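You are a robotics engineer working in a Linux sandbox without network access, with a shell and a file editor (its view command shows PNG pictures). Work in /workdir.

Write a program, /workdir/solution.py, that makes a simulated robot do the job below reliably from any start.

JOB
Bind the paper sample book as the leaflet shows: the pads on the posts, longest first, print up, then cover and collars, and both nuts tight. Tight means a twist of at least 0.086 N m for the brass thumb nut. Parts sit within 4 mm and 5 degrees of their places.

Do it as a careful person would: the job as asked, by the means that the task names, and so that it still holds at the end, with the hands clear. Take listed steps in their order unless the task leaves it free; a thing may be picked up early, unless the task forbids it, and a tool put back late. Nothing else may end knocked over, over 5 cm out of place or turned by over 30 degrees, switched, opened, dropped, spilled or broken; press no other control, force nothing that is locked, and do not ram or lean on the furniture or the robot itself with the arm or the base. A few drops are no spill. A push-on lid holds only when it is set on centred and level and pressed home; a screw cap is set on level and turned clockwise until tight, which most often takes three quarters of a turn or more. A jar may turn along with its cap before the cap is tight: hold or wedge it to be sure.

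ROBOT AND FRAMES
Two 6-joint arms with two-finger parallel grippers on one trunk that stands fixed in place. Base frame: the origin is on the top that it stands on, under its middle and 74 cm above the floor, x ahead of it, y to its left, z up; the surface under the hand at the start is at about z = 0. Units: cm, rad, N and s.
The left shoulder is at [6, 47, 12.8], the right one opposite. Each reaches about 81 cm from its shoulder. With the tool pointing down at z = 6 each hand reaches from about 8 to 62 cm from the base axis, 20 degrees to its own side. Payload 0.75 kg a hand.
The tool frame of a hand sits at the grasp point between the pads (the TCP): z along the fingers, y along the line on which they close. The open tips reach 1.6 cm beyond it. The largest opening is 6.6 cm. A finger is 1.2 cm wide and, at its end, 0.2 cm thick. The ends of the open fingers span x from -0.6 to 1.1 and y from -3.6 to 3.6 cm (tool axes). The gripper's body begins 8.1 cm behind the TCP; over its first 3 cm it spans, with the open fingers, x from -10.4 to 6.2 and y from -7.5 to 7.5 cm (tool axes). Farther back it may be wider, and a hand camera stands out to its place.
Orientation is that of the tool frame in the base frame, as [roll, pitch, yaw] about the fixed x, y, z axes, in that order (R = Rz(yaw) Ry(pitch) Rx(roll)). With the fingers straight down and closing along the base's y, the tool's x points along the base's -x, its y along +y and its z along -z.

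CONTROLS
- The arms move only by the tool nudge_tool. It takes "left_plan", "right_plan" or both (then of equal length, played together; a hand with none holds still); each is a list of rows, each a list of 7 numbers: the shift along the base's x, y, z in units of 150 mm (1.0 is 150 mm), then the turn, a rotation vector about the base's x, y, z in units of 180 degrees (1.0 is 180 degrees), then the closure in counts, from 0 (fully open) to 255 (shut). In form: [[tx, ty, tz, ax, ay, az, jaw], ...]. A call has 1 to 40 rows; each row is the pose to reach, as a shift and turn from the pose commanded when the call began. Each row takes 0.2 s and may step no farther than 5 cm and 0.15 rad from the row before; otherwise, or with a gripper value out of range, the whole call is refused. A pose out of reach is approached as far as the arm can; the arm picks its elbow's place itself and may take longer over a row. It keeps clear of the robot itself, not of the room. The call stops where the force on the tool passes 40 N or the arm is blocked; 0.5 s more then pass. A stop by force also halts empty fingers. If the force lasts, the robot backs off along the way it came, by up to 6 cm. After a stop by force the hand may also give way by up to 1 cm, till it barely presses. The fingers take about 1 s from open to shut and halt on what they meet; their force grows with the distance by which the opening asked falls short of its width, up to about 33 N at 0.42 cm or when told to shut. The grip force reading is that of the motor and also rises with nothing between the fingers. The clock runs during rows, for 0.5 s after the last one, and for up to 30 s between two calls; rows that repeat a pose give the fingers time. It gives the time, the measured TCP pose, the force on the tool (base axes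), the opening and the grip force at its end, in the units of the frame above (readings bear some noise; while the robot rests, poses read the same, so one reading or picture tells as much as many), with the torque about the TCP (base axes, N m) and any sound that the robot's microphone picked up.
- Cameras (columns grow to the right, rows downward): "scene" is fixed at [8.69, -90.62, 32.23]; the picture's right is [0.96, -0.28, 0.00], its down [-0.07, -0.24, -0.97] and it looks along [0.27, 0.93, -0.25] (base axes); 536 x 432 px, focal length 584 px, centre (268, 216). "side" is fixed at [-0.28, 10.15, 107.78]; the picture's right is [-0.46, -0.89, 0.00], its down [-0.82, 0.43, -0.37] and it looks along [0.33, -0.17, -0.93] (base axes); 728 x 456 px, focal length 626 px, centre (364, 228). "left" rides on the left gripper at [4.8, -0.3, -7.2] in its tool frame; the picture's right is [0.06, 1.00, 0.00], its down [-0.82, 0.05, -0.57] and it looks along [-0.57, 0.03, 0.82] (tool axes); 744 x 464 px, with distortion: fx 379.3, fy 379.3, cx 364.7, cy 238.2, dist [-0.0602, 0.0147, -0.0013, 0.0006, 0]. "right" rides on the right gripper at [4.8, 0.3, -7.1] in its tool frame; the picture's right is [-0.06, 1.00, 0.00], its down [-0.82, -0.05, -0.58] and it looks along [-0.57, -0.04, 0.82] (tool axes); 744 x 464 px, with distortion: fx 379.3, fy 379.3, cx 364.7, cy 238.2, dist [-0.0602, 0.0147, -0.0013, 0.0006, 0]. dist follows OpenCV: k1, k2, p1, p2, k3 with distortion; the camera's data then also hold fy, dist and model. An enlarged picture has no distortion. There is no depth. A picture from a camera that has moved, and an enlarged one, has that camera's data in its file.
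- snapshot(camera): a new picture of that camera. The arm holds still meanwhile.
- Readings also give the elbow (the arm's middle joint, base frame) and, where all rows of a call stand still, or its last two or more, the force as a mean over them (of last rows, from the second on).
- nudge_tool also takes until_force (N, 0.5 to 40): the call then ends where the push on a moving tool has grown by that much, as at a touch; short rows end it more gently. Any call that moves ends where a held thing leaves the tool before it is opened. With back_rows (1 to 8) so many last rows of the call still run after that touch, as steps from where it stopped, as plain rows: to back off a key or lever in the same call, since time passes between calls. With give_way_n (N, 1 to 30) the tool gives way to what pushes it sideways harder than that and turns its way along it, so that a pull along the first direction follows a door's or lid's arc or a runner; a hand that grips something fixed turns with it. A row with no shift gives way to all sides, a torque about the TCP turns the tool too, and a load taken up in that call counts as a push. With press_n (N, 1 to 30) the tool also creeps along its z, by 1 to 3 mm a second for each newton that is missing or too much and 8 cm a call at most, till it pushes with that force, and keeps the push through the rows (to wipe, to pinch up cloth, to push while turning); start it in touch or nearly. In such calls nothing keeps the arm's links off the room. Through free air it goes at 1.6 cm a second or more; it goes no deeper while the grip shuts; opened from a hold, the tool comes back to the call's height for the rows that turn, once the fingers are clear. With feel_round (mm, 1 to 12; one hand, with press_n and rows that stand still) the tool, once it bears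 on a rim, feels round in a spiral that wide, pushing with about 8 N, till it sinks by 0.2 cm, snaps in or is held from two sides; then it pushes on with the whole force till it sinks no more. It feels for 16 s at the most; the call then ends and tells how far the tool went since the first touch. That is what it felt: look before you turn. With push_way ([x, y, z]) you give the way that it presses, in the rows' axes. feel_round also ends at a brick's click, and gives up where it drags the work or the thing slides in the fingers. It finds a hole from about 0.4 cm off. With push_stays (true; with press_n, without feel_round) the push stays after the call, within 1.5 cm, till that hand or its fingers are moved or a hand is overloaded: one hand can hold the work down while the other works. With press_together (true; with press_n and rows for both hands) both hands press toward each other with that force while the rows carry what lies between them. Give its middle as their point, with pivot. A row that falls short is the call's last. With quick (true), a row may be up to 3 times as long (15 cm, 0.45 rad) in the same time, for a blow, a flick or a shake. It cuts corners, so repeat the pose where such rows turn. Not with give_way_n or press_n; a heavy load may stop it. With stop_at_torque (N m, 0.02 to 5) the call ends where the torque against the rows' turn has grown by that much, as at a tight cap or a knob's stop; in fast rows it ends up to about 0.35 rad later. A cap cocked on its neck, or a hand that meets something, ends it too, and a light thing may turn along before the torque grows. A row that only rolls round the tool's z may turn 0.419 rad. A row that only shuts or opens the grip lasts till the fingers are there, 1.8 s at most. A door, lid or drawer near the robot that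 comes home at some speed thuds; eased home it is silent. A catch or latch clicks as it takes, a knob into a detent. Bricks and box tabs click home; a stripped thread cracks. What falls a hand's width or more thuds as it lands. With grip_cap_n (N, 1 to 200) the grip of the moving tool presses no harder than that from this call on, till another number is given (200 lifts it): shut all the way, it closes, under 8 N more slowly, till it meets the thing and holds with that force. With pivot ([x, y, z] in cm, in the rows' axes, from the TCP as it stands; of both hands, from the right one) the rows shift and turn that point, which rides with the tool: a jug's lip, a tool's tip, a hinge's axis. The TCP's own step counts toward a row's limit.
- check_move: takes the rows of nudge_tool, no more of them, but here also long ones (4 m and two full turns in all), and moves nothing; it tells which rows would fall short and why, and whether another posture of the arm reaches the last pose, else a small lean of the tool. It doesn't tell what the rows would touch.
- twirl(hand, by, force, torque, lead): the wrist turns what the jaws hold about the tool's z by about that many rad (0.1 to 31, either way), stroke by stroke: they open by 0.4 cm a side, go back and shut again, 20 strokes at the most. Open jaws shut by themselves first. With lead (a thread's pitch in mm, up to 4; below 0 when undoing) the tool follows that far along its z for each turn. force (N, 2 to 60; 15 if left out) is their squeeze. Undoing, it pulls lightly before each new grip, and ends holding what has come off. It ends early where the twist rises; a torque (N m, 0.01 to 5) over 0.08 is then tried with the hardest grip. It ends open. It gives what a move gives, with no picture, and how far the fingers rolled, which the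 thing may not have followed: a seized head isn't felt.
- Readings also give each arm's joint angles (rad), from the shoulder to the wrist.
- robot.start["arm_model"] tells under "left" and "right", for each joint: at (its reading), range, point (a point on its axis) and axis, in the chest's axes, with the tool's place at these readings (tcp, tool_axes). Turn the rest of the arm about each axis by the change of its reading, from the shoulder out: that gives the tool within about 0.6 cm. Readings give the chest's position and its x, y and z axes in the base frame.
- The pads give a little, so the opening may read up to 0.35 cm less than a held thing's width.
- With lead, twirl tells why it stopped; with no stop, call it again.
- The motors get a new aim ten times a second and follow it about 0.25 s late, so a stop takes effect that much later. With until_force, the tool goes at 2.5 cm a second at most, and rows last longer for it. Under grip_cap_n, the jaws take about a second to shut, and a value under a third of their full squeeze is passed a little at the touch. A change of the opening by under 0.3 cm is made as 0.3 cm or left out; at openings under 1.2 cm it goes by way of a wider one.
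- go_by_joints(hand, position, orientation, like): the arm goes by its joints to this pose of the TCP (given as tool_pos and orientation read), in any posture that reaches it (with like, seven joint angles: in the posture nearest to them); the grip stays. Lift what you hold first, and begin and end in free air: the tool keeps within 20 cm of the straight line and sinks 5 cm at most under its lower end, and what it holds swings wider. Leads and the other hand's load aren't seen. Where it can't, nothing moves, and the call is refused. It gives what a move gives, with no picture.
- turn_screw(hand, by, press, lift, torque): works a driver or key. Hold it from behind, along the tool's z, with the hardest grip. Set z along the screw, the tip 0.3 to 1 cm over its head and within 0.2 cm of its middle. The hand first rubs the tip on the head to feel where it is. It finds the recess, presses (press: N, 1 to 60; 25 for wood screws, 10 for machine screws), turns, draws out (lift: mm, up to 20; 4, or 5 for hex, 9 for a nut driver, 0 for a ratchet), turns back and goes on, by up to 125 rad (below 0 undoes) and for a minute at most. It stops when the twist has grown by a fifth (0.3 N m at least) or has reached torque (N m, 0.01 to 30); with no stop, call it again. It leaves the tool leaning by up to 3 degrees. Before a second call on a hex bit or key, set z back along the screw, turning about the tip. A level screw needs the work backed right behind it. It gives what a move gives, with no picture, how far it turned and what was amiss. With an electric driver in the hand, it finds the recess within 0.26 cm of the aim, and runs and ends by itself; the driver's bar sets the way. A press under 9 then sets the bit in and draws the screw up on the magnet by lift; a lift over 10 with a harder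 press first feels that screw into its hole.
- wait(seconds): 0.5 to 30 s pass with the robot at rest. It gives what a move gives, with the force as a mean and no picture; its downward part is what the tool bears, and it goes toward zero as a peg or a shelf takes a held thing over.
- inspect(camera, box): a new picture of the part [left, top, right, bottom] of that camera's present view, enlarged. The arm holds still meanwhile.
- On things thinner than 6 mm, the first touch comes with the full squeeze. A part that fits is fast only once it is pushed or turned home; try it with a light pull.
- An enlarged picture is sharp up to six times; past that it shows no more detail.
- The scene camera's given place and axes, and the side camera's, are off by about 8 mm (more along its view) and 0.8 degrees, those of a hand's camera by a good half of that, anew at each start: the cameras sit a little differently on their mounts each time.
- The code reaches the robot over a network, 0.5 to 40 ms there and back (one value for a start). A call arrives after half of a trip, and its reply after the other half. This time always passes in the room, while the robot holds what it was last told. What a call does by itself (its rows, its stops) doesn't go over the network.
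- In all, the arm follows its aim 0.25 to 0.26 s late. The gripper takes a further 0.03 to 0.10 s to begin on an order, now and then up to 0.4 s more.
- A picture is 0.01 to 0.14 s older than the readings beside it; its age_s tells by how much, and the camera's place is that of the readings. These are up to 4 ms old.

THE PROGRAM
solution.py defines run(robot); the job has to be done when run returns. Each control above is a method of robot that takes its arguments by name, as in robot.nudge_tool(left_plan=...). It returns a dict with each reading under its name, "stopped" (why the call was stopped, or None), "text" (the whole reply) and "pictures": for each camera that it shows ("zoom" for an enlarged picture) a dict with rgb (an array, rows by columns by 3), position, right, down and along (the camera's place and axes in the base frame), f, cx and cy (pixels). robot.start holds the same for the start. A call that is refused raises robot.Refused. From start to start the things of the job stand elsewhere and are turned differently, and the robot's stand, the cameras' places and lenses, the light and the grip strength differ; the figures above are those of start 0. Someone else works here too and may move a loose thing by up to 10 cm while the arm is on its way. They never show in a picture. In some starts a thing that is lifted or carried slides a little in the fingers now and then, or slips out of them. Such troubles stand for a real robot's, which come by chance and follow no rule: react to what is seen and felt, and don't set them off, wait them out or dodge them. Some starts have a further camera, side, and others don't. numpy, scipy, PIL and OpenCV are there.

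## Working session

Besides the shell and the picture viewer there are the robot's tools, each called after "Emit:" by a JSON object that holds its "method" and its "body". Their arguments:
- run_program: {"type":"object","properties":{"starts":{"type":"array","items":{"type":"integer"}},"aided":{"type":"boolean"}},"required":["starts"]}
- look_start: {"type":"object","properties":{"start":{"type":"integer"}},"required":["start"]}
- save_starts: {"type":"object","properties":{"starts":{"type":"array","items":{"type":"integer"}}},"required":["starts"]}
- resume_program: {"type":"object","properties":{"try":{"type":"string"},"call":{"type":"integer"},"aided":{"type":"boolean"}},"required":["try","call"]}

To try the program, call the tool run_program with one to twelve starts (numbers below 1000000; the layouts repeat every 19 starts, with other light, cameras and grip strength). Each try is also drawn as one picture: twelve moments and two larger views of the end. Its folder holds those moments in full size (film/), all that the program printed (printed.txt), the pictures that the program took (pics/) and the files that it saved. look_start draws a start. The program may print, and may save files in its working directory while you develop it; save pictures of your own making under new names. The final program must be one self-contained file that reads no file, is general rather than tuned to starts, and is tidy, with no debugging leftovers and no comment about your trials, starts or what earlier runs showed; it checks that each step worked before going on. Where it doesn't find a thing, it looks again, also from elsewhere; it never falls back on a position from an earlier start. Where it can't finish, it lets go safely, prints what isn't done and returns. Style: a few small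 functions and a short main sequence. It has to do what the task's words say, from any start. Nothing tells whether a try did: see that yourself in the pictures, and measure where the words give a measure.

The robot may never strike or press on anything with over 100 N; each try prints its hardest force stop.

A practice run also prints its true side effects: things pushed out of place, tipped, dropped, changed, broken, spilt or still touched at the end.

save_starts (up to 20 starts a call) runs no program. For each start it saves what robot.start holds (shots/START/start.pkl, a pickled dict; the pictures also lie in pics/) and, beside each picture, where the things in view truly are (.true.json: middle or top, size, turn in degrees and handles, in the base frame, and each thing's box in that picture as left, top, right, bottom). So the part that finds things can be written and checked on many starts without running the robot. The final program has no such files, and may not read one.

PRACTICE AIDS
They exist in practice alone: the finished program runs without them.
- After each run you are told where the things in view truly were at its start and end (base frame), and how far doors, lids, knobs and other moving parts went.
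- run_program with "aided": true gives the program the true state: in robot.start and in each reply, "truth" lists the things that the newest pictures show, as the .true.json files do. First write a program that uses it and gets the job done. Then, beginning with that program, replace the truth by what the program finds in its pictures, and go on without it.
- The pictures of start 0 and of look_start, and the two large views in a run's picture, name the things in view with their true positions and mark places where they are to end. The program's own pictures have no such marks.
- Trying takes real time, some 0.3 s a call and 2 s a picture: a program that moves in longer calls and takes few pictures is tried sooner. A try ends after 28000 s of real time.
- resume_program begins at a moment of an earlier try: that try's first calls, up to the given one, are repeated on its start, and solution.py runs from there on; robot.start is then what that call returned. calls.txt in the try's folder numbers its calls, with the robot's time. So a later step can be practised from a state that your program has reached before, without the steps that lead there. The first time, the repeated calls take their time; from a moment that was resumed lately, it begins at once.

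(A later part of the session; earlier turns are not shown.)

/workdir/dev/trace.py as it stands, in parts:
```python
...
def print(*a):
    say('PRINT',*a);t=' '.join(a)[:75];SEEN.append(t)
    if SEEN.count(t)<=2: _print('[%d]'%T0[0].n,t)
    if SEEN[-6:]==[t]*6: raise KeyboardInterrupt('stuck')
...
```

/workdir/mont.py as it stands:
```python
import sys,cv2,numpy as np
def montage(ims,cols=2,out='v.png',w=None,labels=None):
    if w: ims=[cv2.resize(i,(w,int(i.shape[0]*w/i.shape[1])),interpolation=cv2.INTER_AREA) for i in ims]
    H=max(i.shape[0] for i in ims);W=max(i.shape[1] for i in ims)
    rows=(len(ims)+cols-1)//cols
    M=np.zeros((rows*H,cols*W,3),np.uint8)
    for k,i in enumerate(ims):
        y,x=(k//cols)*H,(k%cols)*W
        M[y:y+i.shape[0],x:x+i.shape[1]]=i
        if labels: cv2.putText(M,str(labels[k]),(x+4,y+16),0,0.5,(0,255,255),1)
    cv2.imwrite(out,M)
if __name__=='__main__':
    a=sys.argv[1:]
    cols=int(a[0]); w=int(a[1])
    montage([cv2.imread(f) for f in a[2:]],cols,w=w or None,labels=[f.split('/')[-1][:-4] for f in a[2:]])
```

Emit:
{"method": "run_program", "body": {"starts": [188,189,190,191,192,193,194,195,196,197,198,207]}}

```text
start 188: the program ran to its end; ended at 1533 s after 830 calls; force stops 0; side effects: none; picture: runs/046_start188/film.png
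truly, at the start (base frame, cm): black sample pad middle [30.8, -51.5, 1.7], turned -93.0 degrees; purple sample pad middle [23.1, 32.0, 1.7], turned -93.0 degrees; blue sample pad middle [22.1, 14.8, 1.7], turned -93.0 degrees; teal sample pad middle [31.6, -34.3, 1.7], turned -93.0 degrees; green sample pad middle [22.6, 23.4, 1.7], turned -93.0 degrees; yellow sample pad middle [32.0, -25.7, 1.7], turned -93.0 degrees; orange sample pad middle [31.2, -42.9, 1.7], turned -93.0 degrees; red sample pad middle [21.6, 6.2, 1.7], turned -93.0 degrees; pink sample pad middle [37.5, 21.3, 1.7], turned -71.0 degrees; leather cover middle [40.2, 13.1, 1.7], turned -71.0 degrees; steel collar middle [26.7, -1.7, 0.3], turned -157.0 degrees; steel collar middle [51.0, -9.1, 0.3], turned -11.0 degrees; brass thumb nut middle [52.2, 1.2, 0.6], turned -108.0 degrees; brass thumb nut middle [17.5, -20.2, 0.6], turned -106.0 degrees; ribbed rest middle [31.4, -38.6, 0.7], turned -93.0 degrees; peg board middle [47.0, -32.0, 0.7], turned -90.0 degrees
truly, at the end (base frame, cm): black sample pad middle [31.7, -10.0, 1.3], turned -90.0 degrees; purple sample pad middle [32.5, -9.9, 1.9], turned -91.0 degrees; blue sample pad middle [33.3, -9.9, 2.5], turned -91.0 degrees; teal sample pad middle [34.0, -9.9, 3.1], turned -90.0 degrees; green sample pad middle [34.7, -9.9, 3.7], turned -91.0 degrees; yellow sample pad middle [35.5, -9.9, 4.3], turned -91.0 degrees; orange sample pad middle [36.2, -10.1, 4.9], turned -89.0 degrees; red sample pad middle [37.0, -10.1, 5.5], turned -89.0 degrees; pink sample pad middle [37.7, -10.1, 6.1], turned -90.0 degrees; leather cover middle [38.5, -10.0, 6.6], turned -90.0 degrees; steel collar middle [40.6, -11.8, 7.1], turned 154.0 degrees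; steel collar middle [40.6, -8.2, 7.1], turned -26.0 degrees; brass thumb nut middle [40.5, -8.2, 8.0], turned 150.0 degrees; brass thumb nut middle [40.5, -11.8, 8.0], turned 164.0 degrees; ribbed rest middle [31.4, -38.6, 0.7], turned -93.0 degrees; peg board middle [47.0, -32.0, 0.7], turned -90.0 degrees
The book is bound.

start 189: the program ran to its end; ended at 1600 s after 877 calls; force stops 0; side effects: none; picture: runs/046_start189/film.png
truly, at the start (base frame, cm): black sample pad middle [32.8, -53.6, 1.7], turned -91.0 degrees; purple sample pad middle [18.2, 30.3, 1.7], turned -88.0 degrees; blue sample pad middle [18.9, 13.1, 1.7], turned -88.0 degrees; teal sample pad middle [33.0, -36.4, 1.7], turned -91.0 degrees; green sample pad middle [18.5, 21.7, 1.7], turned -88.0 degrees; yellow sample pad middle [33.1, -27.8, 1.7], turned -91.0 degrees; orange sample pad middle [32.9, -45.0, 1.7], turned -91.0 degrees; red sample pad middle [19.2, 4.5, 1.7], turned -88.0 degrees; pink sample pad middle [44.0, 22.4, 1.7], turned -61.0 degrees; leather cover middle [48.1, 14.8, 1.7], turned -61.0 degrees; steel collar middle [52.5, -21.8, 0.3], turned 114.0 degrees; steel collar middle [49.4, 1.0, 0.3], turned -153.0 degrees; brass thumb nut middle [34.9, 6.0, 0.6], turned 164.0 degrees; brass thumb nut middle [16.1, -37.6, 0.6], turned 24.0 degrees; ribbed rest middle [33.0, -40.7, 0.7], turned -91.0 degrees; peg board middle [47.0, -32.0, 0.7], turned -90.0 degrees
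truly, at the end (base frame, cm): black sample pad middle [31.7, -10.0, 1.3], turned -90.0 degrees; purple sample pad middle [32.4, -9.9, 1.9], turned -90.0 degrees; blue sample pad middle [33.2, -10.0, 2.5], turned -91.0 degrees; teal sample pad middle [33.9, -10.1, 3.1], turned -90.0 degrees; green sample pad middle [34.7, -10.1, 3.7], turned -90.0 degrees; yellow sample pad middle [35.5, -10.2, 4.3], turned -89.0 degrees; orange sample pad middle [36.2, -10.2, 4.9], turned -89.0 degrees; red sample pad middle [37.0, -10.1, 5.5], turned -89.0 degrees; pink sample pad middle [37.7, -10.1, 6.1], turned -90.0 degrees; leather cover middle [38.5, -10.0, 6.6], turned -91.0 degrees; steel collar middle [40.5, -11.8, 7.2], turned 63.0 degrees; steel collar middle [40.6, -8.2, 7.1], turned 152.0 degrees; brass thumb nut middle [40.5, -8.2, 8.0], turned 69.0 degrees; brass thumb nut middle [40.5, -11.8, 8.0], turned -57.0 degrees; ribbed rest middle [33.0, -40.7, 0.7], turned -91.0 degrees; peg board middle [47.0, -32.0, 0.7], turned -90.0 degrees
The book is bound.

start 190: the program ran to its end; ended at 1414 s after 764 calls; force stops 0; side effects: none; picture: runs/046_start190/film.png
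truly, at the start (base frame, cm): black sample pad middle [32.1, -36.9, 1.7], turned -86.0 degrees; purple sample pad middle [35.9, 43.1, 1.7], turned -106.0 degrees; blue sample pad middle [31.2, 26.6, 1.7], turned -106.0 degrees; teal sample pad middle [30.9, -19.7, 1.7], turned -86.0 degrees; green sample pad middle [33.5, 34.9, 1.7], turned -106.0 degrees; yellow sample pad middle [30.3, -11.2, 1.7], turned -86.0 degrees; orange sample pad middle [31.5, -28.3, 1.7], turned -86.0 degrees; red sample pad middle [28.8, 18.3, 1.7], turned -106.0 degrees; pink sample pad middle [46.6, 23.0, 1.7], turned -90.0 degrees; leather cover middle [46.7, 14.4, 1.7], turned -90.0 degrees; steel collar middle [46.6, -6.0, 0.3], turned -32.0 degrees; steel collar middle [15.8, -6.3, 0.3], turned -169.0 degrees; brass thumb nut middle [50.4, -6.5, 0.6], turned -52.0 degrees; brass thumb nut middle [41.0, -45.2, 0.6], turned -133.0 degrees; back board middle [31.3, 0.0, 4.4], turned -90.0 degrees; ribbed rest middle [31.2, -24.0, 0.7], turned -86.0 degrees
truly, at the end (base frame, cm): black sample pad middle [31.7, 0.0, 1.3], turned -90.0 degrees; purple sample pad middle [32.4, 0.0, 1.9], turned -91.0 degrees; blue sample pad middle [33.2, 0.0, 2.5], turned -90.0 degrees; teal sample pad middle [34.0, 0.0, 3.1], turned -90.0 degrees; green sample pad middle [34.7, 0.0, 3.7], turned -90.0 degrees; yellow sample pad middle [35.5, 0.0, 4.3], turned -91.0 degrees; orange sample pad middle [36.2, 0.0, 4.9], turned -91.0 degrees; red sample pad middle [37.0, 0.1, 5.5], turned -91.0 degrees; pink sample pad middle [37.7, 0.1, 6.1], turned -91.0 degrees; leather cover middle [38.5, 0.0, 6.6], turned -91.0 degrees; steel collar middle [40.5, 1.8, 7.1], turned -156.0 degrees; steel collar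 middle [40.6, -1.8, 7.1], turned 156.0 degrees; brass thumb nut middle [40.5, 1.8, 8.0], turned -44.0 degrees; brass thumb nut middle [40.5, -1.8, 8.0], turned 174.0 degrees; ribbed rest middle [32.3, 30.7, 0.7], turned -106.0 degrees; ribbed rest middle [31.2, -24.0, 0.7], turned -86.0 degrees
blue pad: stopped in row 6 (left hand): the held thing left the tool; the commanded pose is now the measured one
The book is bound.

start 191: the program ran to its end; ended at 1395 s after 764 calls; force stops 0; side effects: none; picture: runs/046_start191/film.png
truly, at the start (base frame, cm): black sample pad middle [20.7, -28.1, 1.7], turned -97.0 degrees; purple sample pad middle [32.0, 50.0, 1.7], turned -90.0 degrees; blue sample pad middle [32.1, 32.8, 1.7], turned -90.0 degrees; teal sample pad middle [22.6, -11.1, 1.7], turned -97.0 degrees; green sample pad middle [32.0, 41.4, 1.7], turned -90.0 degrees; yellow sample pad middle [23.6, -2.5, 1.7], turned -97.0 degrees; orange sample pad middle [21.6, -19.6, 1.7], turned -97.0 degrees; red sample pad middle [32.2, 24.2, 1.7], turned -90.0 degrees; pink sample pad middle [48.6, 35.0, 1.7], turned -88.0 degrees; leather cover middle [48.9, 26.4, 1.7], turned -88.0 degrees; steel collar middle [33.7, 17.2, 0.3], turned -4.0 degrees; steel collar middle [34.2, -6.7, 0.3], turned -125.0 degrees; brass thumb nut middle [49.0, 13.4, 0.6], turned 18.0 degrees; brass thumb nut middle [43.6, -26.0, 0.6], turned 104.0 degrees; back board middle [31.3, 10.0, 4.4], turned -90.0 degrees; ribbed rest middle [22.1, -15.3, 0.7], turned -97.0 degrees
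truly, at the end (base frame, cm): black sample pad middle [31.7, 10.0, 1.3], turned -90.0 degrees; purple sample pad middle [32.5, 10.1, 1.9], turned -90.0 degrees; blue sample pad middle [33.2, 10.2, 2.5], turned -91.0 degrees; teal sample pad middle [34.0, 10.2, 3.1], turned -91.0 degrees; green sample pad middle [34.7, 10.1, 3.7], turned -90.0 degrees; yellow sample pad middle [35.5, 10.2, 4.3], turned -91.0 degrees; orange sample pad middle [36.2, 10.2, 4.9], turned -91.0 degrees; red sample pad middle [37.0, 10.2, 5.5], turned -91.0 degrees; pink sample pad middle [37.7, 10.2, 6.1], turned -91.0 degrees; leather cover middle [38.4, 10.1, 6.6], turned -91.0 degrees; steel collar middle [40.5, 8.3, 7.1], turned 79.0 degrees; steel collar middle [40.5, 11.9, 7.1], turned -73.0 degrees; brass thumb nut middle [40.5, 8.2, 8.0], turned -102.0 degrees; brass thumb nut middle [40.5, 11.8, 8.0], turned 159.0 degrees; ribbed rest middle [32.1, 37.1, 0.7], turned -90.0 degrees; ribbed rest middle [48.8, 30.7, 0.7], turned -88.0 degrees
The book is bound.

start 192: the program ran to its end; ended at 1392 s after 771 calls; force stops 0; side effects: none; picture: runs/046_start192/film.png
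truly, at the start (base frame, cm): black sample pad middle [25.1, -32.0, 1.7], turned -109.0 degrees; purple sample pad middle [34.6, 53.7, 1.7], turned -97.0 degrees; blue sample pad middle [32.4, 36.6, 1.7], turned -97.0 degrees; teal sample pad middle [30.6, -15.7, 1.7], turned -109.0 degrees; green sample pad middle [33.5, 45.2, 1.7], turned -97.0 degrees; yellow sample pad middle [33.3, -7.5, 1.7], turned -109.0 degrees; orange sample pad middle [27.9, -23.9, 1.7], turned -109.0 degrees; red sample pad middle [31.3, 28.1, 1.7], turned -97.0 degrees; pink sample pad middle [47.7, 34.2, 1.7], turned -92.0 degrees; leather cover middle [47.4, 25.7, 1.7], turned -92.0 degrees; steel collar middle [20.1, 3.0, 0.3], turned -12.0 degrees; steel collar middle [43.0, 0.6, 0.3], turned -57.0 degrees; brass thumb nut middle [44.9, -21.1, 0.7], turned 88.0 degrees; brass thumb nut middle [29.7, 0.6, 0.6], turned -164.0 degrees; back board middle [31.3, 10.0, 4.4], turned -90.0 degrees; ribbed rest middle [29.2, -19.8, 0.7], turned -109.0 degrees
truly, at the end (base frame, cm): black sample pad middle [31.7, 10.1, 1.3], turned -91.0 degrees; purple sample pad middle [32.5, 10.1, 1.9], turned -91.0 degrees; blue sample pad middle [33.2, 10.0, 2.5], turned -91.0 degrees; teal sample pad middle [34.0, 10.2, 3.1], turned -91.0 degrees; green sample pad middle [34.7, 10.1, 3.7], turned -91.0 degrees; yellow sample pad middle [35.5, 10.0, 4.3], turned -90.0 degrees; orange sample pad middle [36.2, 9.9, 4.9], turned -90.0 degrees; red sample pad middle [37.0, 9.8, 5.5], turned -88.0 degrees; pink sample pad middle [37.7, 9.9, 6.1], turned -90.0 degrees; leather cover middle [38.4, 10.0, 6.6], turned -91.0 degrees; steel collar middle [40.5, 11.8, 7.2], turned 71.0 degrees; steel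 collar middle [40.5, 8.2, 7.2], turned -62.0 degrees; brass thumb nut middle [40.5, 8.1, 8.1], turned 73.0 degrees; brass thumb nut middle [40.5, 11.7, 8.1], turned -100.0 degrees; ribbed rest middle [33.0, 40.9, 0.7], turned -97.0 degrees; ribbed rest middle [29.2, -19.7, 0.7], turned -109.0 degrees
The book is bound.

start 193: the program ran to its end; ended at 1594 s after 918 calls; force stops 0; side effects: none; picture: runs/046_start193/film.png
truly, at the start (base frame, cm): black sample pad middle [23.2, -26.9, 1.7], turned -87.0 degrees; purple sample pad middle [35.5, 52.9, 1.7], turned -108.0 degrees; blue sample pad middle [30.1, 36.5, 1.7], turned -108.0 degrees; teal sample pad middle [22.3, -9.7, 1.7], turned -87.0 degrees; green sample pad middle [32.8, 44.7, 1.7], turned -108.0 degrees; yellow sample pad middle [21.9, -1.1, 1.7], turned -87.0 degrees; orange sample pad middle [22.7, -18.3, 1.7], turned -87.0 degrees; red sample pad middle [27.5, 28.3, 1.7], turned -108.0 degrees; pink sample pad middle [49.1, 32.5, 1.7], turned -98.0 degrees; leather cover middle [47.9, 24.0, 1.7], turned -98.0 degrees; steel collar middle [22.2, 19.7, 0.3], turned 120.0 degrees; steel collar middle [39.2, -30.7, 0.3], turned 83.0 degrees; brass thumb nut middle [39.3, -8.9, 0.6], turned 8.0 degrees; brass thumb nut middle [47.4, 5.6, 0.6], turned -34.0 degrees; back board middle [31.3, 10.0, 4.4], turned -90.0 degrees; ribbed rest middle [22.5, -14.0, 0.7], turned -87.0 degrees
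truly, at the end (base frame, cm): black sample pad middle [31.7, 10.0, 1.3], turned -90.0 degrees; purple sample pad middle [32.5, 9.9, 1.9], turned -90.0 degrees; blue sample pad middle [33.2, 9.9, 2.5], turned -89.0 degrees; teal sample pad middle [34.0, 9.9, 3.1], turned -90.0 degrees; green sample pad middle [34.7, 9.9, 3.7], turned -90.0 degrees; yellow sample pad middle [35.4, 10.0, 4.3], turned -90.0 degrees; orange sample pad middle [36.3, 10.0, 4.9], turned -90.0 degrees; red sample pad middle [36.9, 10.0, 5.5], turned -90.0 degrees; pink sample pad middle [37.8, 10.0, 6.1], turned -90.0 degrees; leather cover middle [38.4, 10.0, 6.6], turned -91.0 degrees; steel collar middle [40.5, 11.8, 7.1], turned 155.0 degrees; steel collar middle [40.5, 8.2, 7.1], turned 122.0 degrees; brass thumb nut middle [40.5, 11.8, 8.0], turned -7.0 degrees; brass thumb nut middle [40.5, 8.2, 8.0], turned -47.0 degrees; ribbed rest middle [31.4, 40.6, 0.7], turned -108.0 degrees; ribbed rest middle [48.5, 28.2, 0.7], turned -98.0 degrees
orange pad: it is not where it was seen
collar: it cannot be lined up with the posts
The book is bound.

start 194: the program ran to its end; ended at 1543 s after 864 calls; force stops 0; side effects: none; picture: runs/046_start194/film.png
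truly, at the start (base frame, cm): black sample pad middle [30.4, -48.9, 1.7], turned -93.0 degrees; purple sample pad middle [24.5, 30.8, 1.7], turned -81.0 degrees; blue sample pad middle [27.3, 13.9, 1.7], turned -81.0 degrees; teal sample pad middle [31.3, -31.7, 1.7], turned -93.0 degrees; green sample pad middle [25.9, 22.3, 1.7], turned -81.0 degrees; yellow sample pad middle [31.8, -23.1, 1.7], turned -93.0 degrees; orange sample pad middle [30.9, -40.3, 1.7], turned -93.0 degrees; red sample pad middle [28.7, 5.4, 1.7], turned -81.0 degrees; pink sample pad middle [47.5, 22.5, 1.7], turned -126.0 degrees; leather cover middle [42.4, 15.5, 1.7], turned -126.0 degrees; steel collar middle [50.6, -53.8, 0.3], turned -6.0 degrees; steel collar middle [43.7, -1.2, 0.3], turned -132.0 degrees; brass thumb nut middle [21.2, -22.5, 0.6], turned 53.0 degrees; brass thumb nut middle [40.6, -38.4, 0.6], turned -167.0 degrees; ribbed rest middle [31.1, -36.0, 0.7], turned -93.0 degrees; peg board middle [47.0, -32.0, 0.7], turned -90.0 degrees
truly, at the end (base frame, cm): black sample pad middle [31.7, -10.0, 1.3], turned -90.0 degrees; purple sample pad middle [32.4, -10.0, 1.9], turned -90.0 degrees; blue sample pad middle [33.2, -10.0, 2.5], turned -90.0 degrees; teal sample pad middle [34.0, -10.0, 3.1], turned -90.0 degrees; green sample pad middle [34.7, -10.0, 3.7], turned -91.0 degrees; yellow sample pad middle [35.5, -10.0, 4.3], turned -91.0 degrees; orange sample pad middle [36.3, -10.0, 4.9], turned -91.0 degrees; red sample pad middle [37.0, -10.0, 5.5], turned -91.0 degrees; pink sample pad middle [37.7, -10.0, 6.1], turned -91.0 degrees; leather cover middle [38.5, -10.0, 6.6], turned -91.0 degrees; steel collar middle [40.6, -11.8, 7.2], turned -6.0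 degrees; steel collar middle [40.6, -8.2, 7.2], turned -116.0 degrees; brass thumb nut middle [40.5, -8.2, 8.0], turned -63.0 degrees; brass thumb nut middle [40.5, -11.8, 8.0], turned 156.0 degrees; ribbed rest middle [31.1, -35.9, 0.7], turned -93.0 degrees; peg board middle [47.0, -32.0, 0.7], turned -90.0 degrees
cover: it is not where it was seen
The book is bound.

start 195: the program ran to its end; ended at 1402 s after 781 calls; force stops 0; side effects: none; picture: runs/046_start195/film.png
truly, at the start (base frame, cm): black sample pad middle [27.6, -28.5, 1.7], turned -79.0 degrees; purple sample pad middle [28.6, 52.0, 1.7], turned -91.0 degrees; blue sample pad middle [28.2, 34.8, 1.7], turned -91.0 degrees; teal sample pad middle [24.3, -11.6, 1.7], turned -79.0 degrees; green sample pad middle [28.4, 43.4, 1.7], turned -91.0 degrees; yellow sample pad middle [22.7, -3.2, 1.7], turned -79.0 degrees; orange sample pad middle [25.9, -20.1, 1.7], turned -79.0 degrees; red sample pad middle [27.9, 26.2, 1.7], turned -91.0 degrees; pink sample pad middle [45.5, 31.4, 1.7], turned -100.0 degrees; leather cover middle [44.0, 23.0, 1.7], turned -100.0 degrees; steel collar middle [54.8, -16.3, 0.3], turned 153.0 degrees; steel collar middle [45.9, -35.0, 0.3], turned -146.0 degrees; brass thumb nut middle [48.7, 13.7, 0.6], turned -32.0 degrees; brass thumb nut middle [50.8, -23.9, 0.6], turned 81.0 degrees; back board middle [31.3, 10.0, 4.4], turned -90.0 degrees; ribbed rest middle [25.1, -15.9, 0.7], turned -79.0 degrees
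truly, at the end (base frame, cm): black sample pad middle [31.7, 10.0, 1.3], turned -90.0 degrees; purple sample pad middle [32.5, 10.0, 1.9], turned -90.0 degrees; blue sample pad middle [33.2, 10.0, 2.5], turned -90.0 degrees; teal sample pad middle [33.9, 10.0, 3.1], turned -90.0 degrees; green sample pad middle [34.7, 10.0, 3.7], turned -90.0 degrees; yellow sample pad middle [35.4, 10.0, 4.3], turned -90.0 degrees; orange sample pad middle [36.2, 10.0, 4.9], turned -90.0 degrees; red sample pad middle [37.0, 10.0, 5.5], turned -90.0 degrees; pink sample pad middle [37.7, 10.0, 6.1], turned -91.0 degrees; leather cover middle [38.4, 10.0, 6.6], turned -91.0 degrees; steel collar middle [40.5, 11.8, 7.1], turned -164.0 degrees; steel collar middle [40.5, 8.3, 7.1], turned -129.0 degrees; brass thumb nut middle [40.5, 8.2, 8.0], turned -158.0 degrees; brass thumb nut middle [40.5, 11.8, 8.0], turned 97.0 degrees; ribbed rest middle [28.3, 39.1, 0.7], turned -91.0 degrees; ribbed rest middle [44.8, 27.2, 0.7], turned -100.0 degrees
The book is bound.

start 196: the program ran to its end; ended at 1504 s after 826 calls; force stops 0; side effects: none; picture: runs/046_start196/film.png
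truly, at the start (base frame, cm): black sample pad middle [29.2, -27.1, 1.7], turned -65.0 degrees; purple sample pad middle [28.5, 50.5, 1.7], turned -97.0 degrees; blue sample pad middle [26.5, 33.4, 1.7], turned -97.0 degrees; teal sample pad middle [21.9, -11.5, 1.7], turned -65.0 degrees; green sample pad middle [27.5, 41.9, 1.7], turned -97.0 degrees; yellow sample pad middle [18.3, -3.7, 1.7], turned -65.0 degrees; orange sample pad middle [25.5, -19.3, 1.7], turned -65.0 degrees; red sample pad middle [25.4, 24.9, 1.7], turned -97.0 degrees; pink sample pad middle [44.9, 27.9, 1.7], turned -57.0 degrees; leather cover middle [49.6, 20.7, 1.7], turned -57.0 degrees; steel collar middle [38.6, -10.6, 0.3], turned 171.0 degrees; steel collar middle [38.6, -0.1, 0.3], turned 6.0 degrees; brass thumb nut middle [48.7, 7.9, 0.6], turned -162.0 degrees; brass thumb nut middle [49.1, -10.1, 1.4], turned -40.0 degrees; back board middle [31.3, 10.0, 4.4], turned -90.0 degrees; ribbed rest middle [23.7, -15.4, 0.7], turned -65.0 degrees
truly, at the end (base frame, cm): black sample pad middle [31.7, 10.0, 1.3], turned -90.0 degrees; purple sample pad middle [32.5, 10.1, 1.9], turned -90.0 degrees; blue sample pad middle [33.2, 10.1, 2.5], turned -90.0 degrees; teal sample pad middle [34.0, 10.0, 3.1], turned -90.0 degrees; green sample pad middle [34.7, 10.1, 3.7], turned -90.0 degrees; yellow sample pad middle [35.5, 10.1, 4.3], turned -90.0 degrees; orange sample pad middle [36.2, 10.0, 4.9], turned -90.0 degrees; red sample pad middle [37.0, 10.0, 5.5], turned -90.0 degrees; pink sample pad middle [37.7, 10.1, 6.1], turned -90.0 degrees; leather cover middle [38.4, 10.1, 6.6], turned -91.0 degrees; steel collar middle [40.5, 11.8, 7.1], turned -132.0 degrees; steel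 collar middle [40.5, 8.3, 7.1], turned 31.0 degrees; brass thumb nut middle [40.5, 11.8, 8.0], turned 144.0 degrees; brass thumb nut middle [40.5, 8.2, 8.0], turned -58.0 degrees; ribbed rest middle [27.0, 37.7, 0.7], turned -97.0 degrees; ribbed rest middle [23.7, -15.4, 0.7], turned -65.0 degrees
purple pad: stopped in row 6 (left hand): the held thing left the tool; the commanded pose is now the measured one
The book is bound.

start 197: the program ran to its end; ended at 1729 s after 969 calls; force stops 0; side effects: none; picture: runs/046_start197/film.png
truly, at the start (base frame, cm): black sample pad middle [28.2, -51.6, 1.7], turned -98.0 degrees; purple sample pad middle [15.2, 29.8, 1.7], turned -76.0 degrees; blue sample pad middle [19.2, 13.1, 1.7], turned -76.0 degrees; teal sample pad middle [30.5, -34.5, 1.7], turned -98.0 degrees; green sample pad middle [17.2, 21.5, 1.7], turned -76.0 degrees; yellow sample pad middle [31.6, -26.0, 1.7], turned -98.0 degrees; orange sample pad middle [29.3, -43.0, 1.7], turned -98.0 degrees; red sample pad middle [21.2, 4.7, 1.7], turned -76.0 degrees; pink sample pad middle [44.9, 16.8, 1.7], turned -107.0 degrees; leather cover middle [42.3, 8.6, 1.7], turned -107.0 degrees; steel collar middle [21.1, -25.4, 0.3], turned -178.0 degrees; steel collar middle [52.8, -28.7, 0.3], turned 144.0 degrees; brass thumb nut middle [41.3, -26.3, 0.6], turned -142.0 degrees; brass thumb nut middle [51.8, -23.5, 0.6], turned -60.0 degrees; ribbed rest middle [29.9, -38.8, 0.7], turned -98.0 degrees; peg board middle [47.0, -32.0, 0.7], turned -90.0 degrees
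truly, at the end (base frame, cm): black sample pad middle [31.7, -10.0, 1.3], turned -90.0 degrees; purple sample pad middle [32.4, -10.1, 1.9], turned -90.0 degrees; blue sample pad middle [33.2, -10.0, 2.5], turned -90.0 degrees; teal sample pad middle [33.9, -10.0, 3.1], turned -90.0 degrees; green sample pad middle [34.7, -10.1, 3.7], turned -90.0 degrees; yellow sample pad middle [35.5, -10.1, 4.3], turned -90.0 degrees; orange sample pad middle [36.2, -10.1, 4.9], turned -90.0 degrees; red sample pad middle [37.0, -10.1, 5.5], turned -91.0 degrees; pink sample pad middle [37.7, -10.1, 6.1], turned -91.0 degrees; leather cover middle [38.5, -10.0, 6.6], turned -91.0 degrees; steel collar middle [40.5, -11.9, 7.1], turned 149.0 degrees; steel collar middle [40.5, -8.3, 7.1], turned 123.0 degrees; brass thumb nut middle [40.5, -11.8, 8.0], turned 125.0 degrees; brass thumb nut middle [40.5, -8.2, 8.0], turned -120.0 degrees; ribbed rest middle [30.0, -38.8, 0.7], turned -98.0 degrees; peg board middle [47.0, -32.0, 0.7], turned -90.0 degrees
purple pad: it is not where it was seen
red pad: stopped in row 6 (right hand): the held thing left the tool; the commanded pose is now the measured one
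nut: stopped in row 8 (right hand): the held thing left the tool; the commanded pose is now the measured one
The book is bound.

start 198: the program ran to its end; ended at 1472 s after 809 calls; force stops 0; side effects: none; picture: runs/046_start198/film.png
truly, at the start (base frame, cm): black sample pad middle [26.3, -52.3, 1.7], turned -103.0 degrees; purple sample pad middle [27.2, 29.3, 1.7], turned -89.0 degrees; blue sample pad middle [27.5, 12.1, 1.7], turned -89.0 degrees; teal sample pad middle [30.1, -35.5, 1.7], turned -103.0 degrees; green sample pad middle [27.3, 20.7, 1.7], turned -89.0 degrees; yellow sample pad middle [32.0, -27.1, 1.7], turned -103.0 degrees; orange sample pad middle [28.2, -43.9, 1.7], turned -103.0 degrees; red sample pad middle [27.6, 3.5, 1.7], turned -89.0 degrees; pink sample pad middle [47.4, 16.0, 1.7], turned -114.0 degrees; leather cover middle [43.9, 8.1, 1.7], turned -114.0 degrees; steel collar middle [55.2, -40.3, 0.3], turned 179.0 degrees; steel collar middle [35.0, -2.2, 0.3], turned -100.0 degrees; brass thumb nut middle [40.9, -37.3, 0.6], turned 61.0 degrees; brass thumb nut middle [40.2, -18.0, 0.6], turned -42.0 degrees; back board middle [31.3, -10.0, 4.4], turned -90.0 degrees; ribbed rest middle [27.4, 16.4, 0.7], turned -89.0 degrees
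truly, at the end (base frame, cm): black sample pad middle [31.7, -10.0, 1.3], turned -90.0 degrees; purple sample pad middle [32.4, -10.0, 1.9], turned -90.0 degrees; blue sample pad middle [33.1, -10.0, 2.5], turned -90.0 degrees; teal sample pad middle [33.9, -10.0, 3.1], turned -90.0 degrees; green sample pad middle [34.6, -10.1, 3.7], turned -90.0 degrees; yellow sample pad middle [35.4, -10.1, 4.3], turned -90.0 degrees; orange sample pad middle [36.1, -10.1, 4.9], turned -90.0 degrees; red sample pad middle [36.9, -10.1, 5.5], turned -90.0 degrees; pink sample pad middle [37.7, -10.0, 6.1], turned -90.0 degrees; leather cover middle [38.5, -10.0, 6.6], turned -91.0 degrees; steel collar middle [40.5, -8.2, 7.1], turned 178.0 degrees; steel collar middle [40.5, -11.8, 7.1], turned 165.0 degrees; brass thumb nut middle [40.5, -11.8, 8.0], turned 21.0 degrees; brass thumb nut middle [40.5, -8.2, 8.0], turned -180.0 degrees; ribbed rest middle [29.1, -39.7, 0.7], turned -103.0 degrees; peg board middle [47.0, -32.0, 0.7], turned -90.0 degrees
The book is bound.

start 207: the program ran to its end; ended at 1488 s after 815 calls; force stops 0; side effects: none; picture: runs/046_start207/film.png
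truly, at the start (base frame, cm): black sample pad middle [30.8, -51.5, 1.7], turned -93.0 degrees; purple sample pad middle [23.1, 32.0, 1.7], turned -93.0 degrees; blue sample pad middle [22.1, 14.8, 1.7], turned -93.0 degrees; teal sample pad middle [31.6, -34.3, 1.7], turned -93.0 degrees; green sample pad middle [22.6, 23.4, 1.7], turned -93.0 degrees; yellow sample pad middle [32.0, -25.7, 1.7], turned -93.0 degrees; orange sample pad middle [31.2, -42.9, 1.7], turned -93.0 degrees; red sample pad middle [21.6, 6.2, 1.7], turned -93.0 degrees; pink sample pad middle [37.5, 21.3, 1.7], turned -71.0 degrees; leather cover middle [40.2, 13.1, 1.7], turned -71.0 degrees; steel collar middle [26.7, -1.7, 0.3], turned -157.0 degrees; steel collar middle [51.0, -9.2, 0.3], turned -11.0 degrees; brass thumb nut middle [52.2, 1.2, 0.6], turned -108.0 degrees; brass thumb nut middle [17.5, -20.2, 0.6], turned -106.0 degrees; ribbed rest middle [31.4, -38.6, 0.7], turned -93.0 degrees; peg board middle [47.0, -32.0, 0.7], turned -90.0 degrees
truly, at the end (base frame, cm): black sample pad middle [31.7, -10.0, 1.3], turned -90.0 degrees; purple sample pad middle [32.4, -10.0, 1.9], turned -91.0 degrees; blue sample pad middle [33.2, -10.0, 2.5], turned -90.0 degrees; teal sample pad middle [33.9, -10.0, 3.1], turned -90.0 degrees; green sample pad middle [34.7, -10.0, 3.7], turned -90.0 degrees; yellow sample pad middle [35.4, -10.1, 4.3], turned -90.0 degrees; orange sample pad middle [36.2, -10.1, 4.9], turned -90.0 degrees; red sample pad middle [36.9, -10.1, 5.5], turned -90.0 degrees; pink sample pad middle [37.7, -10.1, 6.1], turned -90.0 degrees; leather cover middle [38.5, -10.0, 6.6], turned -91.0 degrees; steel collar middle [40.5, -11.8, 7.1], turned 169.0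 degrees; steel collar middle [40.5, -8.2, 7.1], turned -28.0 degrees; brass thumb nut middle [40.5, -8.2, 8.0], turned 131.0 degrees; brass thumb nut middle [40.5, -11.8, 8.0], turned 119.0 degrees; ribbed rest middle [31.5, -38.6, 0.7], turned -93.0 degrees; peg board middle [47.0, -32.0, 0.7], turned -90.0 degrees
The book is bound.
```

```bash
cd /workdir; for s in 188 189 190 191 192 193 194 195 196 197 198 207; do echo -n "$s: "; grep go_by_joints runs/046_start$s/calls.txt | awk '{printf "%s ",$1}'; echo; done; R=runs/046_start192; ls $R/pics/*.png | tail -22 | xargs -n1 basename | tr '\n' ' '; python mont.py 4 460 $(ls $R/pics/*_zoom.png | tail -12)
```

```text
188: 2 4 650 668 680 796 808 820 
189: 2 4 654 666 685 697 843 855 867 
190: 2 4 113 582 606 618 728 743 755 
191: 2 4 616 628 640 731 743 755 
192: 2 4 586 598 610 738 750 762 
193: 2 4 709 735 747 759 771 854 866 878 890 909 
194: 2 4 683 695 707 818 830 842 854 
195: 2 4 630 642 654 736 748 760 772 
196: 2 4 107 653 665 677 793 805 817 
197: 2 4 400 709 721 733 745 761 773 785 797 809 830 848 933 945 960 
198: 2 4 636 648 660 763 775 787 799 
207: 2 4 639 651 663 773 785 805 
680_zoom.png 682_zoom.png 689_zoom.png 700_zoom.png 703_zoom.png 705_zoom.png 711_zoom.png 721_zoom.png 727_zoom.png 729_zoom.png 736_zoom.png 740_zoom.png 748_zoom.png 754_zoom.png 765_zoom.png 770_zoom.png 775_zoom.png 781_zoom.png 786_zoom.png 794_zoom.png 807_zoom.png 819_zoom.png 
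```

View /workdir/v.png

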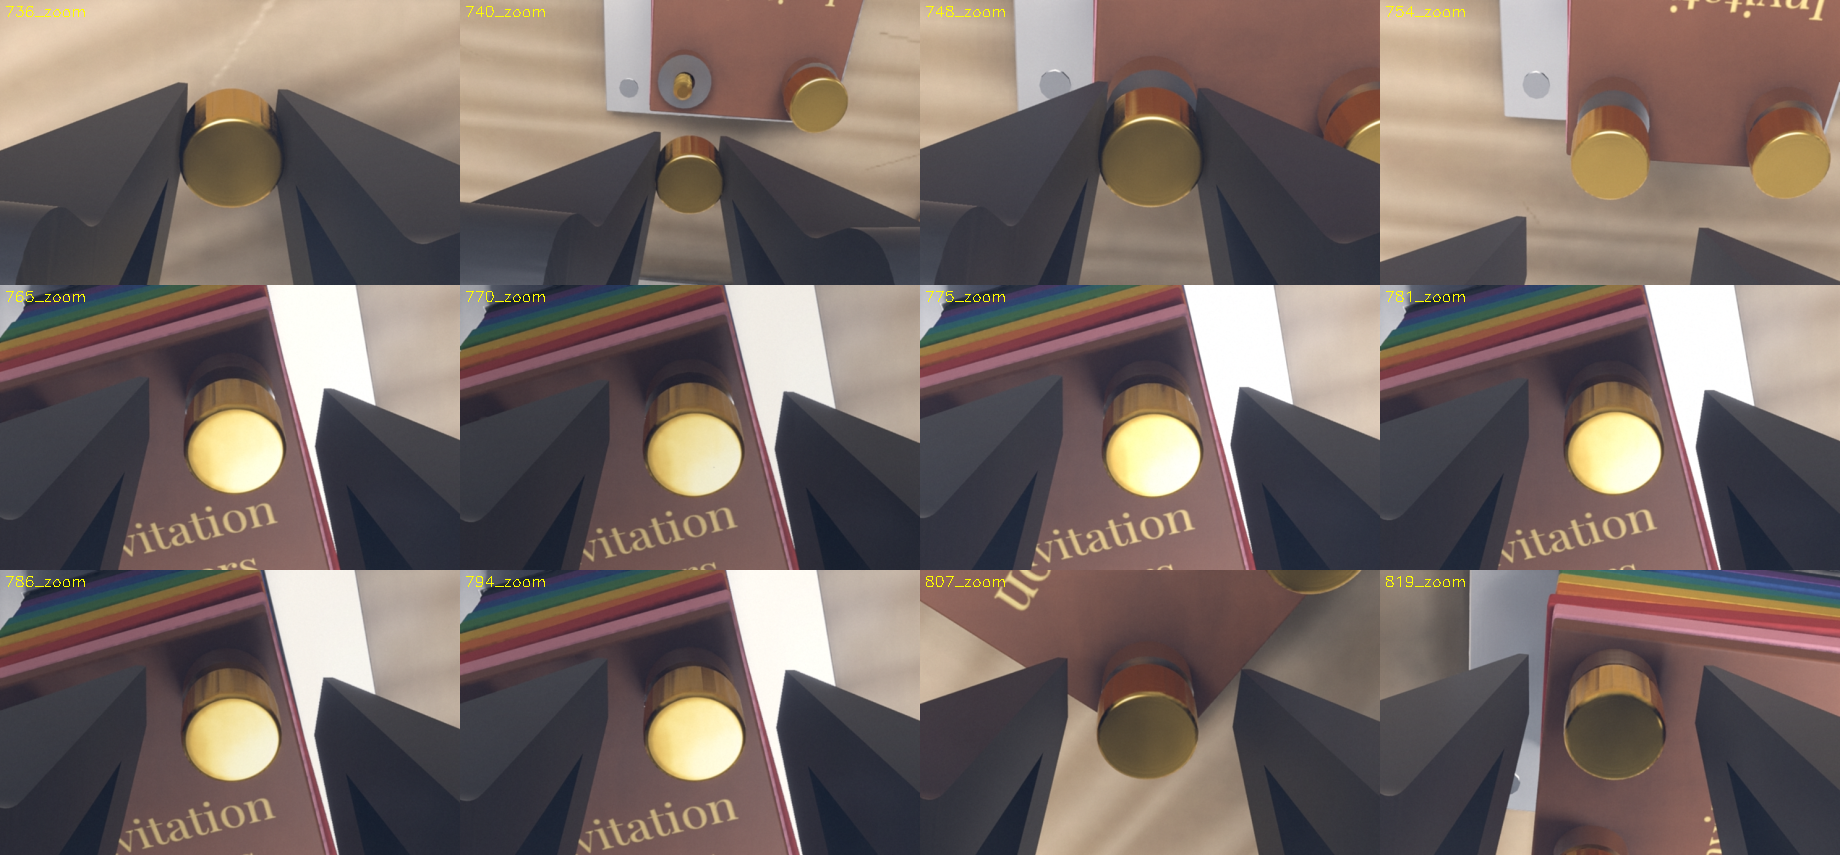

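View /workdir/runs/046_start197/film.png

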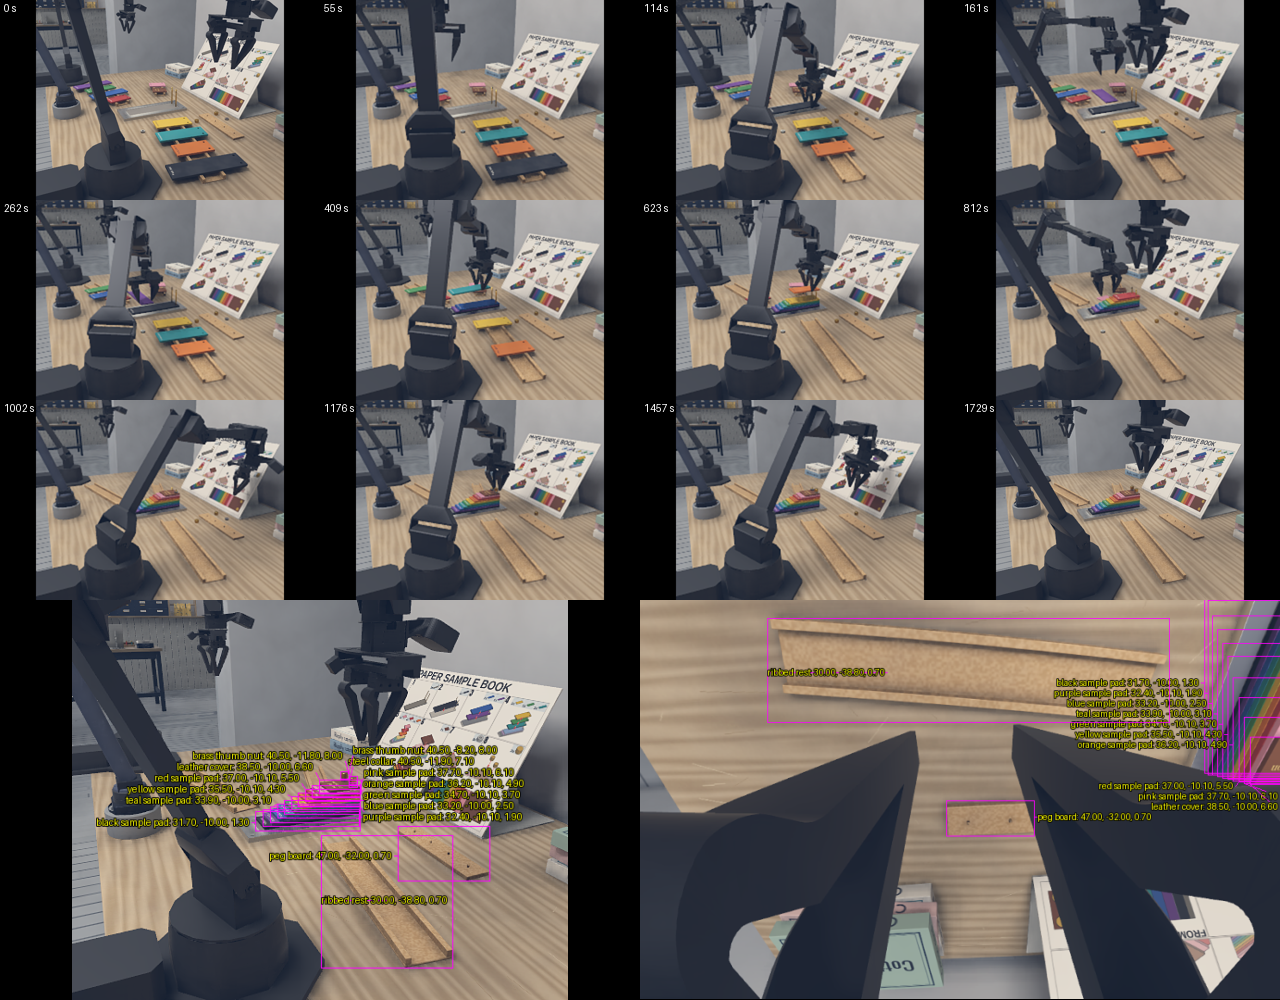

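```bash
cd /workdir && cat > an83.py <<'E'
import glob,re
for f in sorted(glob.glob('runs/04[05]*/trace.txt')+glob.glob('runs/03[3-9]*/trace.txt')):
    cur=[];out=[]
    for l in open(f):
        if 'PLAN' in l and cur: out.append(cur);cur=[]
        m=re.search(r'twist (-?[\d.]+)',l)
        if m: cur.append(m.group(1))
    if cur: out.append(cur)
    if out: print(f.split('/')[1],' | '.join(' '.join(c) for c in out))
E
python an83.py; sed -n 690,835p runs/046_start197/calls.txt | awk '{printf "%s:%s ",$2,substr($4,1,1)}'; R=runs/046_start197; ls $R/pics/*_zoom.png | tail -45 | xargs -n1 basename | tr '\n' ' '
```

```text
033_start116 0.135 0.129 0.21 | 0.134 0.122 0.12
033_start117 0.129 0.133 0.167 | 0.115 0.147 0.153
033_start119 0.121 0.133 0.062 0.091 0.155 | 0.119 0.128 0.134
033_start120 0.133 0.145 0.158 | 0.129 0.15 0.058 0.1 0.102 0.102 0.101 0.079 0.173
033_start121 0.154 0.137 0.155 | 0.122 0.141 0.161
033_start122 0.13 0.156 0.175 | 0.128 0.159 0.169
033_start123 0.116 0.128 0.136 | 0.14 0.149 0.162
033_start125 0.109 0.136 0.097 0.131 | 0.118 0.138 0.149
033_start127 0.116 0.12 0.129 | 0.127 0.137 0.171
033_start128 0.15 0.106 0.154 | 0.143 0.127 0.174
033_start130 0.13 0.126 0.134 | 0.121 0.145 0.137
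036_start137 0.135 0.162 0.11 | 0.127 0.175 0.164
036_start138 0.14 0.163 0.194 | 0.134 0.173 0.175
036_start145 0.144 0.156 0.15 | 0.127 0.164 0.164
036_start147 0.129 0.128 0.152 | 0.12 0.161 0.076 0.083 0.16
036_start151 0.111 0.133 0.158 | 0.127 0.153 0.08 0.071 0.12
040_start152 0.115 0.13 0.148 | 0.136 0.134 0.145
040_start153 0.151 0.117 0.127 | 0.11 0.138 0.112
040_start154 0.124 0.122 0.125 | 0.127 0.152 0.153
040_start155 0.141 0.15 0.133 | 0.143 0.13 0.091 0.144
040_start156 0.137 0.166 0.186 | 0.122 0.149 0.165
040_start157 0.109 0.141 0.125 | 0.126 0.116 0.06 0.124
040_start158 0.12 0.129 0.138 | 0.114 0.123 0.142
040_start159 0.136 0.151 0.192 | 0.135 0.151 0.161
040_start160 0.123 0.118 0.06 0.111 | 0.114 0.111 0.098 0.136 0.086 0.145 0.121 0.114
040_start161 0.137 0.151 0.152 | 0.141 0.13 0.135
040_start162 0.116 0.14 0.153 | 0.129 0.061 0.135 0.168
040_start163 0.101 0.121 0.116 0.115 | 0.094 0.127 0.114 0.144
045_start185 0.133 0.146 0.114 | 0.147 0.159 0.186
1167.6:i 1176.0:n 1178.2:n 1188.2:n 1190.2:n 1190.2:i 1198.6:n 1200.8:n 1210.3:n 1212.3:n 1212.3:i 1220.7:n 1222.8:n 1231.2:n 1233.2:n 1233.2:i 1241.6:n 1243.7:n 1256.8:n 1257.5:g 1258.3:n 1259.0:n 1259.8:n 1260.5:n 1261.3:n 1262.0:n 1263.9:n 1264.0:i 1272.2:n 1274.1:n 1276.2:n 1276.9:g 1277.7:n 1278.4:n 1279.2:n 1279.9:n 1280.6:n 1281.4:n 1283.3:n 1283.4:i 1285.1:n 1287.1:n 1289.3:n 1290.0:g 1290.8:n 1291.5:n 1292.2:n 1293.0:n 1293.7:n 1294.5:n 1296.4:n 1296.5:i 1298.2:n 1300.2:n 1303.5:n 1304.2:g 1305.9:n 1307.7:n 1315.7:n 1315.8:i 1317.5:n 1323.2:n 1324.6:n 1326.5:n 1328.5:n 1330.0:n 1331.6:n 1333.1:n 1334.9:n 1336.8:n 1339.1:n 1339.8:g 1340.5:n 1341.3:n 1342.0:n 1342.8:n 1343.5:n 1344.3:n 1346.2:n 1346.2:i 1348.2:n 1350.4:n 1351.3:n 1352.1:g 1352.8:n 1353.6:n 1354.3:n 1355.1:n 1355.8:n 1356.6:n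 1358.5:n 1358.5:i 1359.5:n 1361.5:n 1362.5:n 1363.2:g 1364.0:n 1364.7:n 1365.5:n 1366.2:n 1366.9:n 1367.7:n 1369.6:n 1369.7:i 1371.0:n 1372.9:n 1374.0:n 1374.7:g 1375.5:n 1376.2:n 1377.1:n 1377.9:n 1378.6:n 1379.4:n 1381.3:n 1381.3:i 1382.5:n 1384.4:n 1386.7:n 1387.4:g 1388.2:n 1388.9:n 1389.7:n 1390.4:n 1391.1:n 1391.9:n 1393.8:n 1393.8:i 1395.4:n 1397.0:n 1399.0:n 1400.9:n 1402.8:n 1404.8:n 1406.7:n 1408.3:n 1409.8:n 1411.6:n 1413.5:n 1416.5:n 1417.2:g 1418.0:n 1418.7:n 1419.4:n 1420.2:n 1420.9:n 655_zoom.png 660_zoom.png 664_zoom.png 667_zoom.png 669_zoom.png 676_zoom.png 679_zoom.png 688_zoom.png 694_zoom.png 697_zoom.png 701_zoom.png 703_zoom.png 709_zoom.png 712_zoom.png 721_zoom.png 726_zoom.png 737_zoom.png 742_zoom.png 747_zoom.png 753_zoom.png 758_zoom.png 763_zoom.png 776_zoom.png 788_zoom.png 800_zoom.png 809_zoom.png 829_zoom.png 841_zoom.png 853_zoom.png 866_zoom.png 878_zoom.png 899_zoom.png 922_zoom.png 925_zoom.png 927_zoom.png 933_zoom.png 936_zoom.png 944_zoom.png 949_zoom.png 967_zoom.png 972_zoom.png 977_zoom.png 982_zoom.png 988_zoom.png 993_zoom.png 
```

```bash
cd /workdir && R=runs/046_start193; ls $R/pics/*_zoom.png | xargs -n1 basename | sed 's/_zoom.png//' | tr '\n' ' '; python mont.py 6 310 $(ls $R/pics/*_zoom.png | sed -n 11,46p)
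```

```text
099 140 183 223 264 310 413 448 485 524 543 546 548 554 558 567 572 575 578 580 586 590 593 595 597 599 612 618 620 626 629 638 643 646 650 652 658 672 677 679 687 690 707 714 729 735 740 745 751 756 776 802 814 826 842 846 848 853 856 862 869 886 891 897 902 907 912 925 937 949 961 
```

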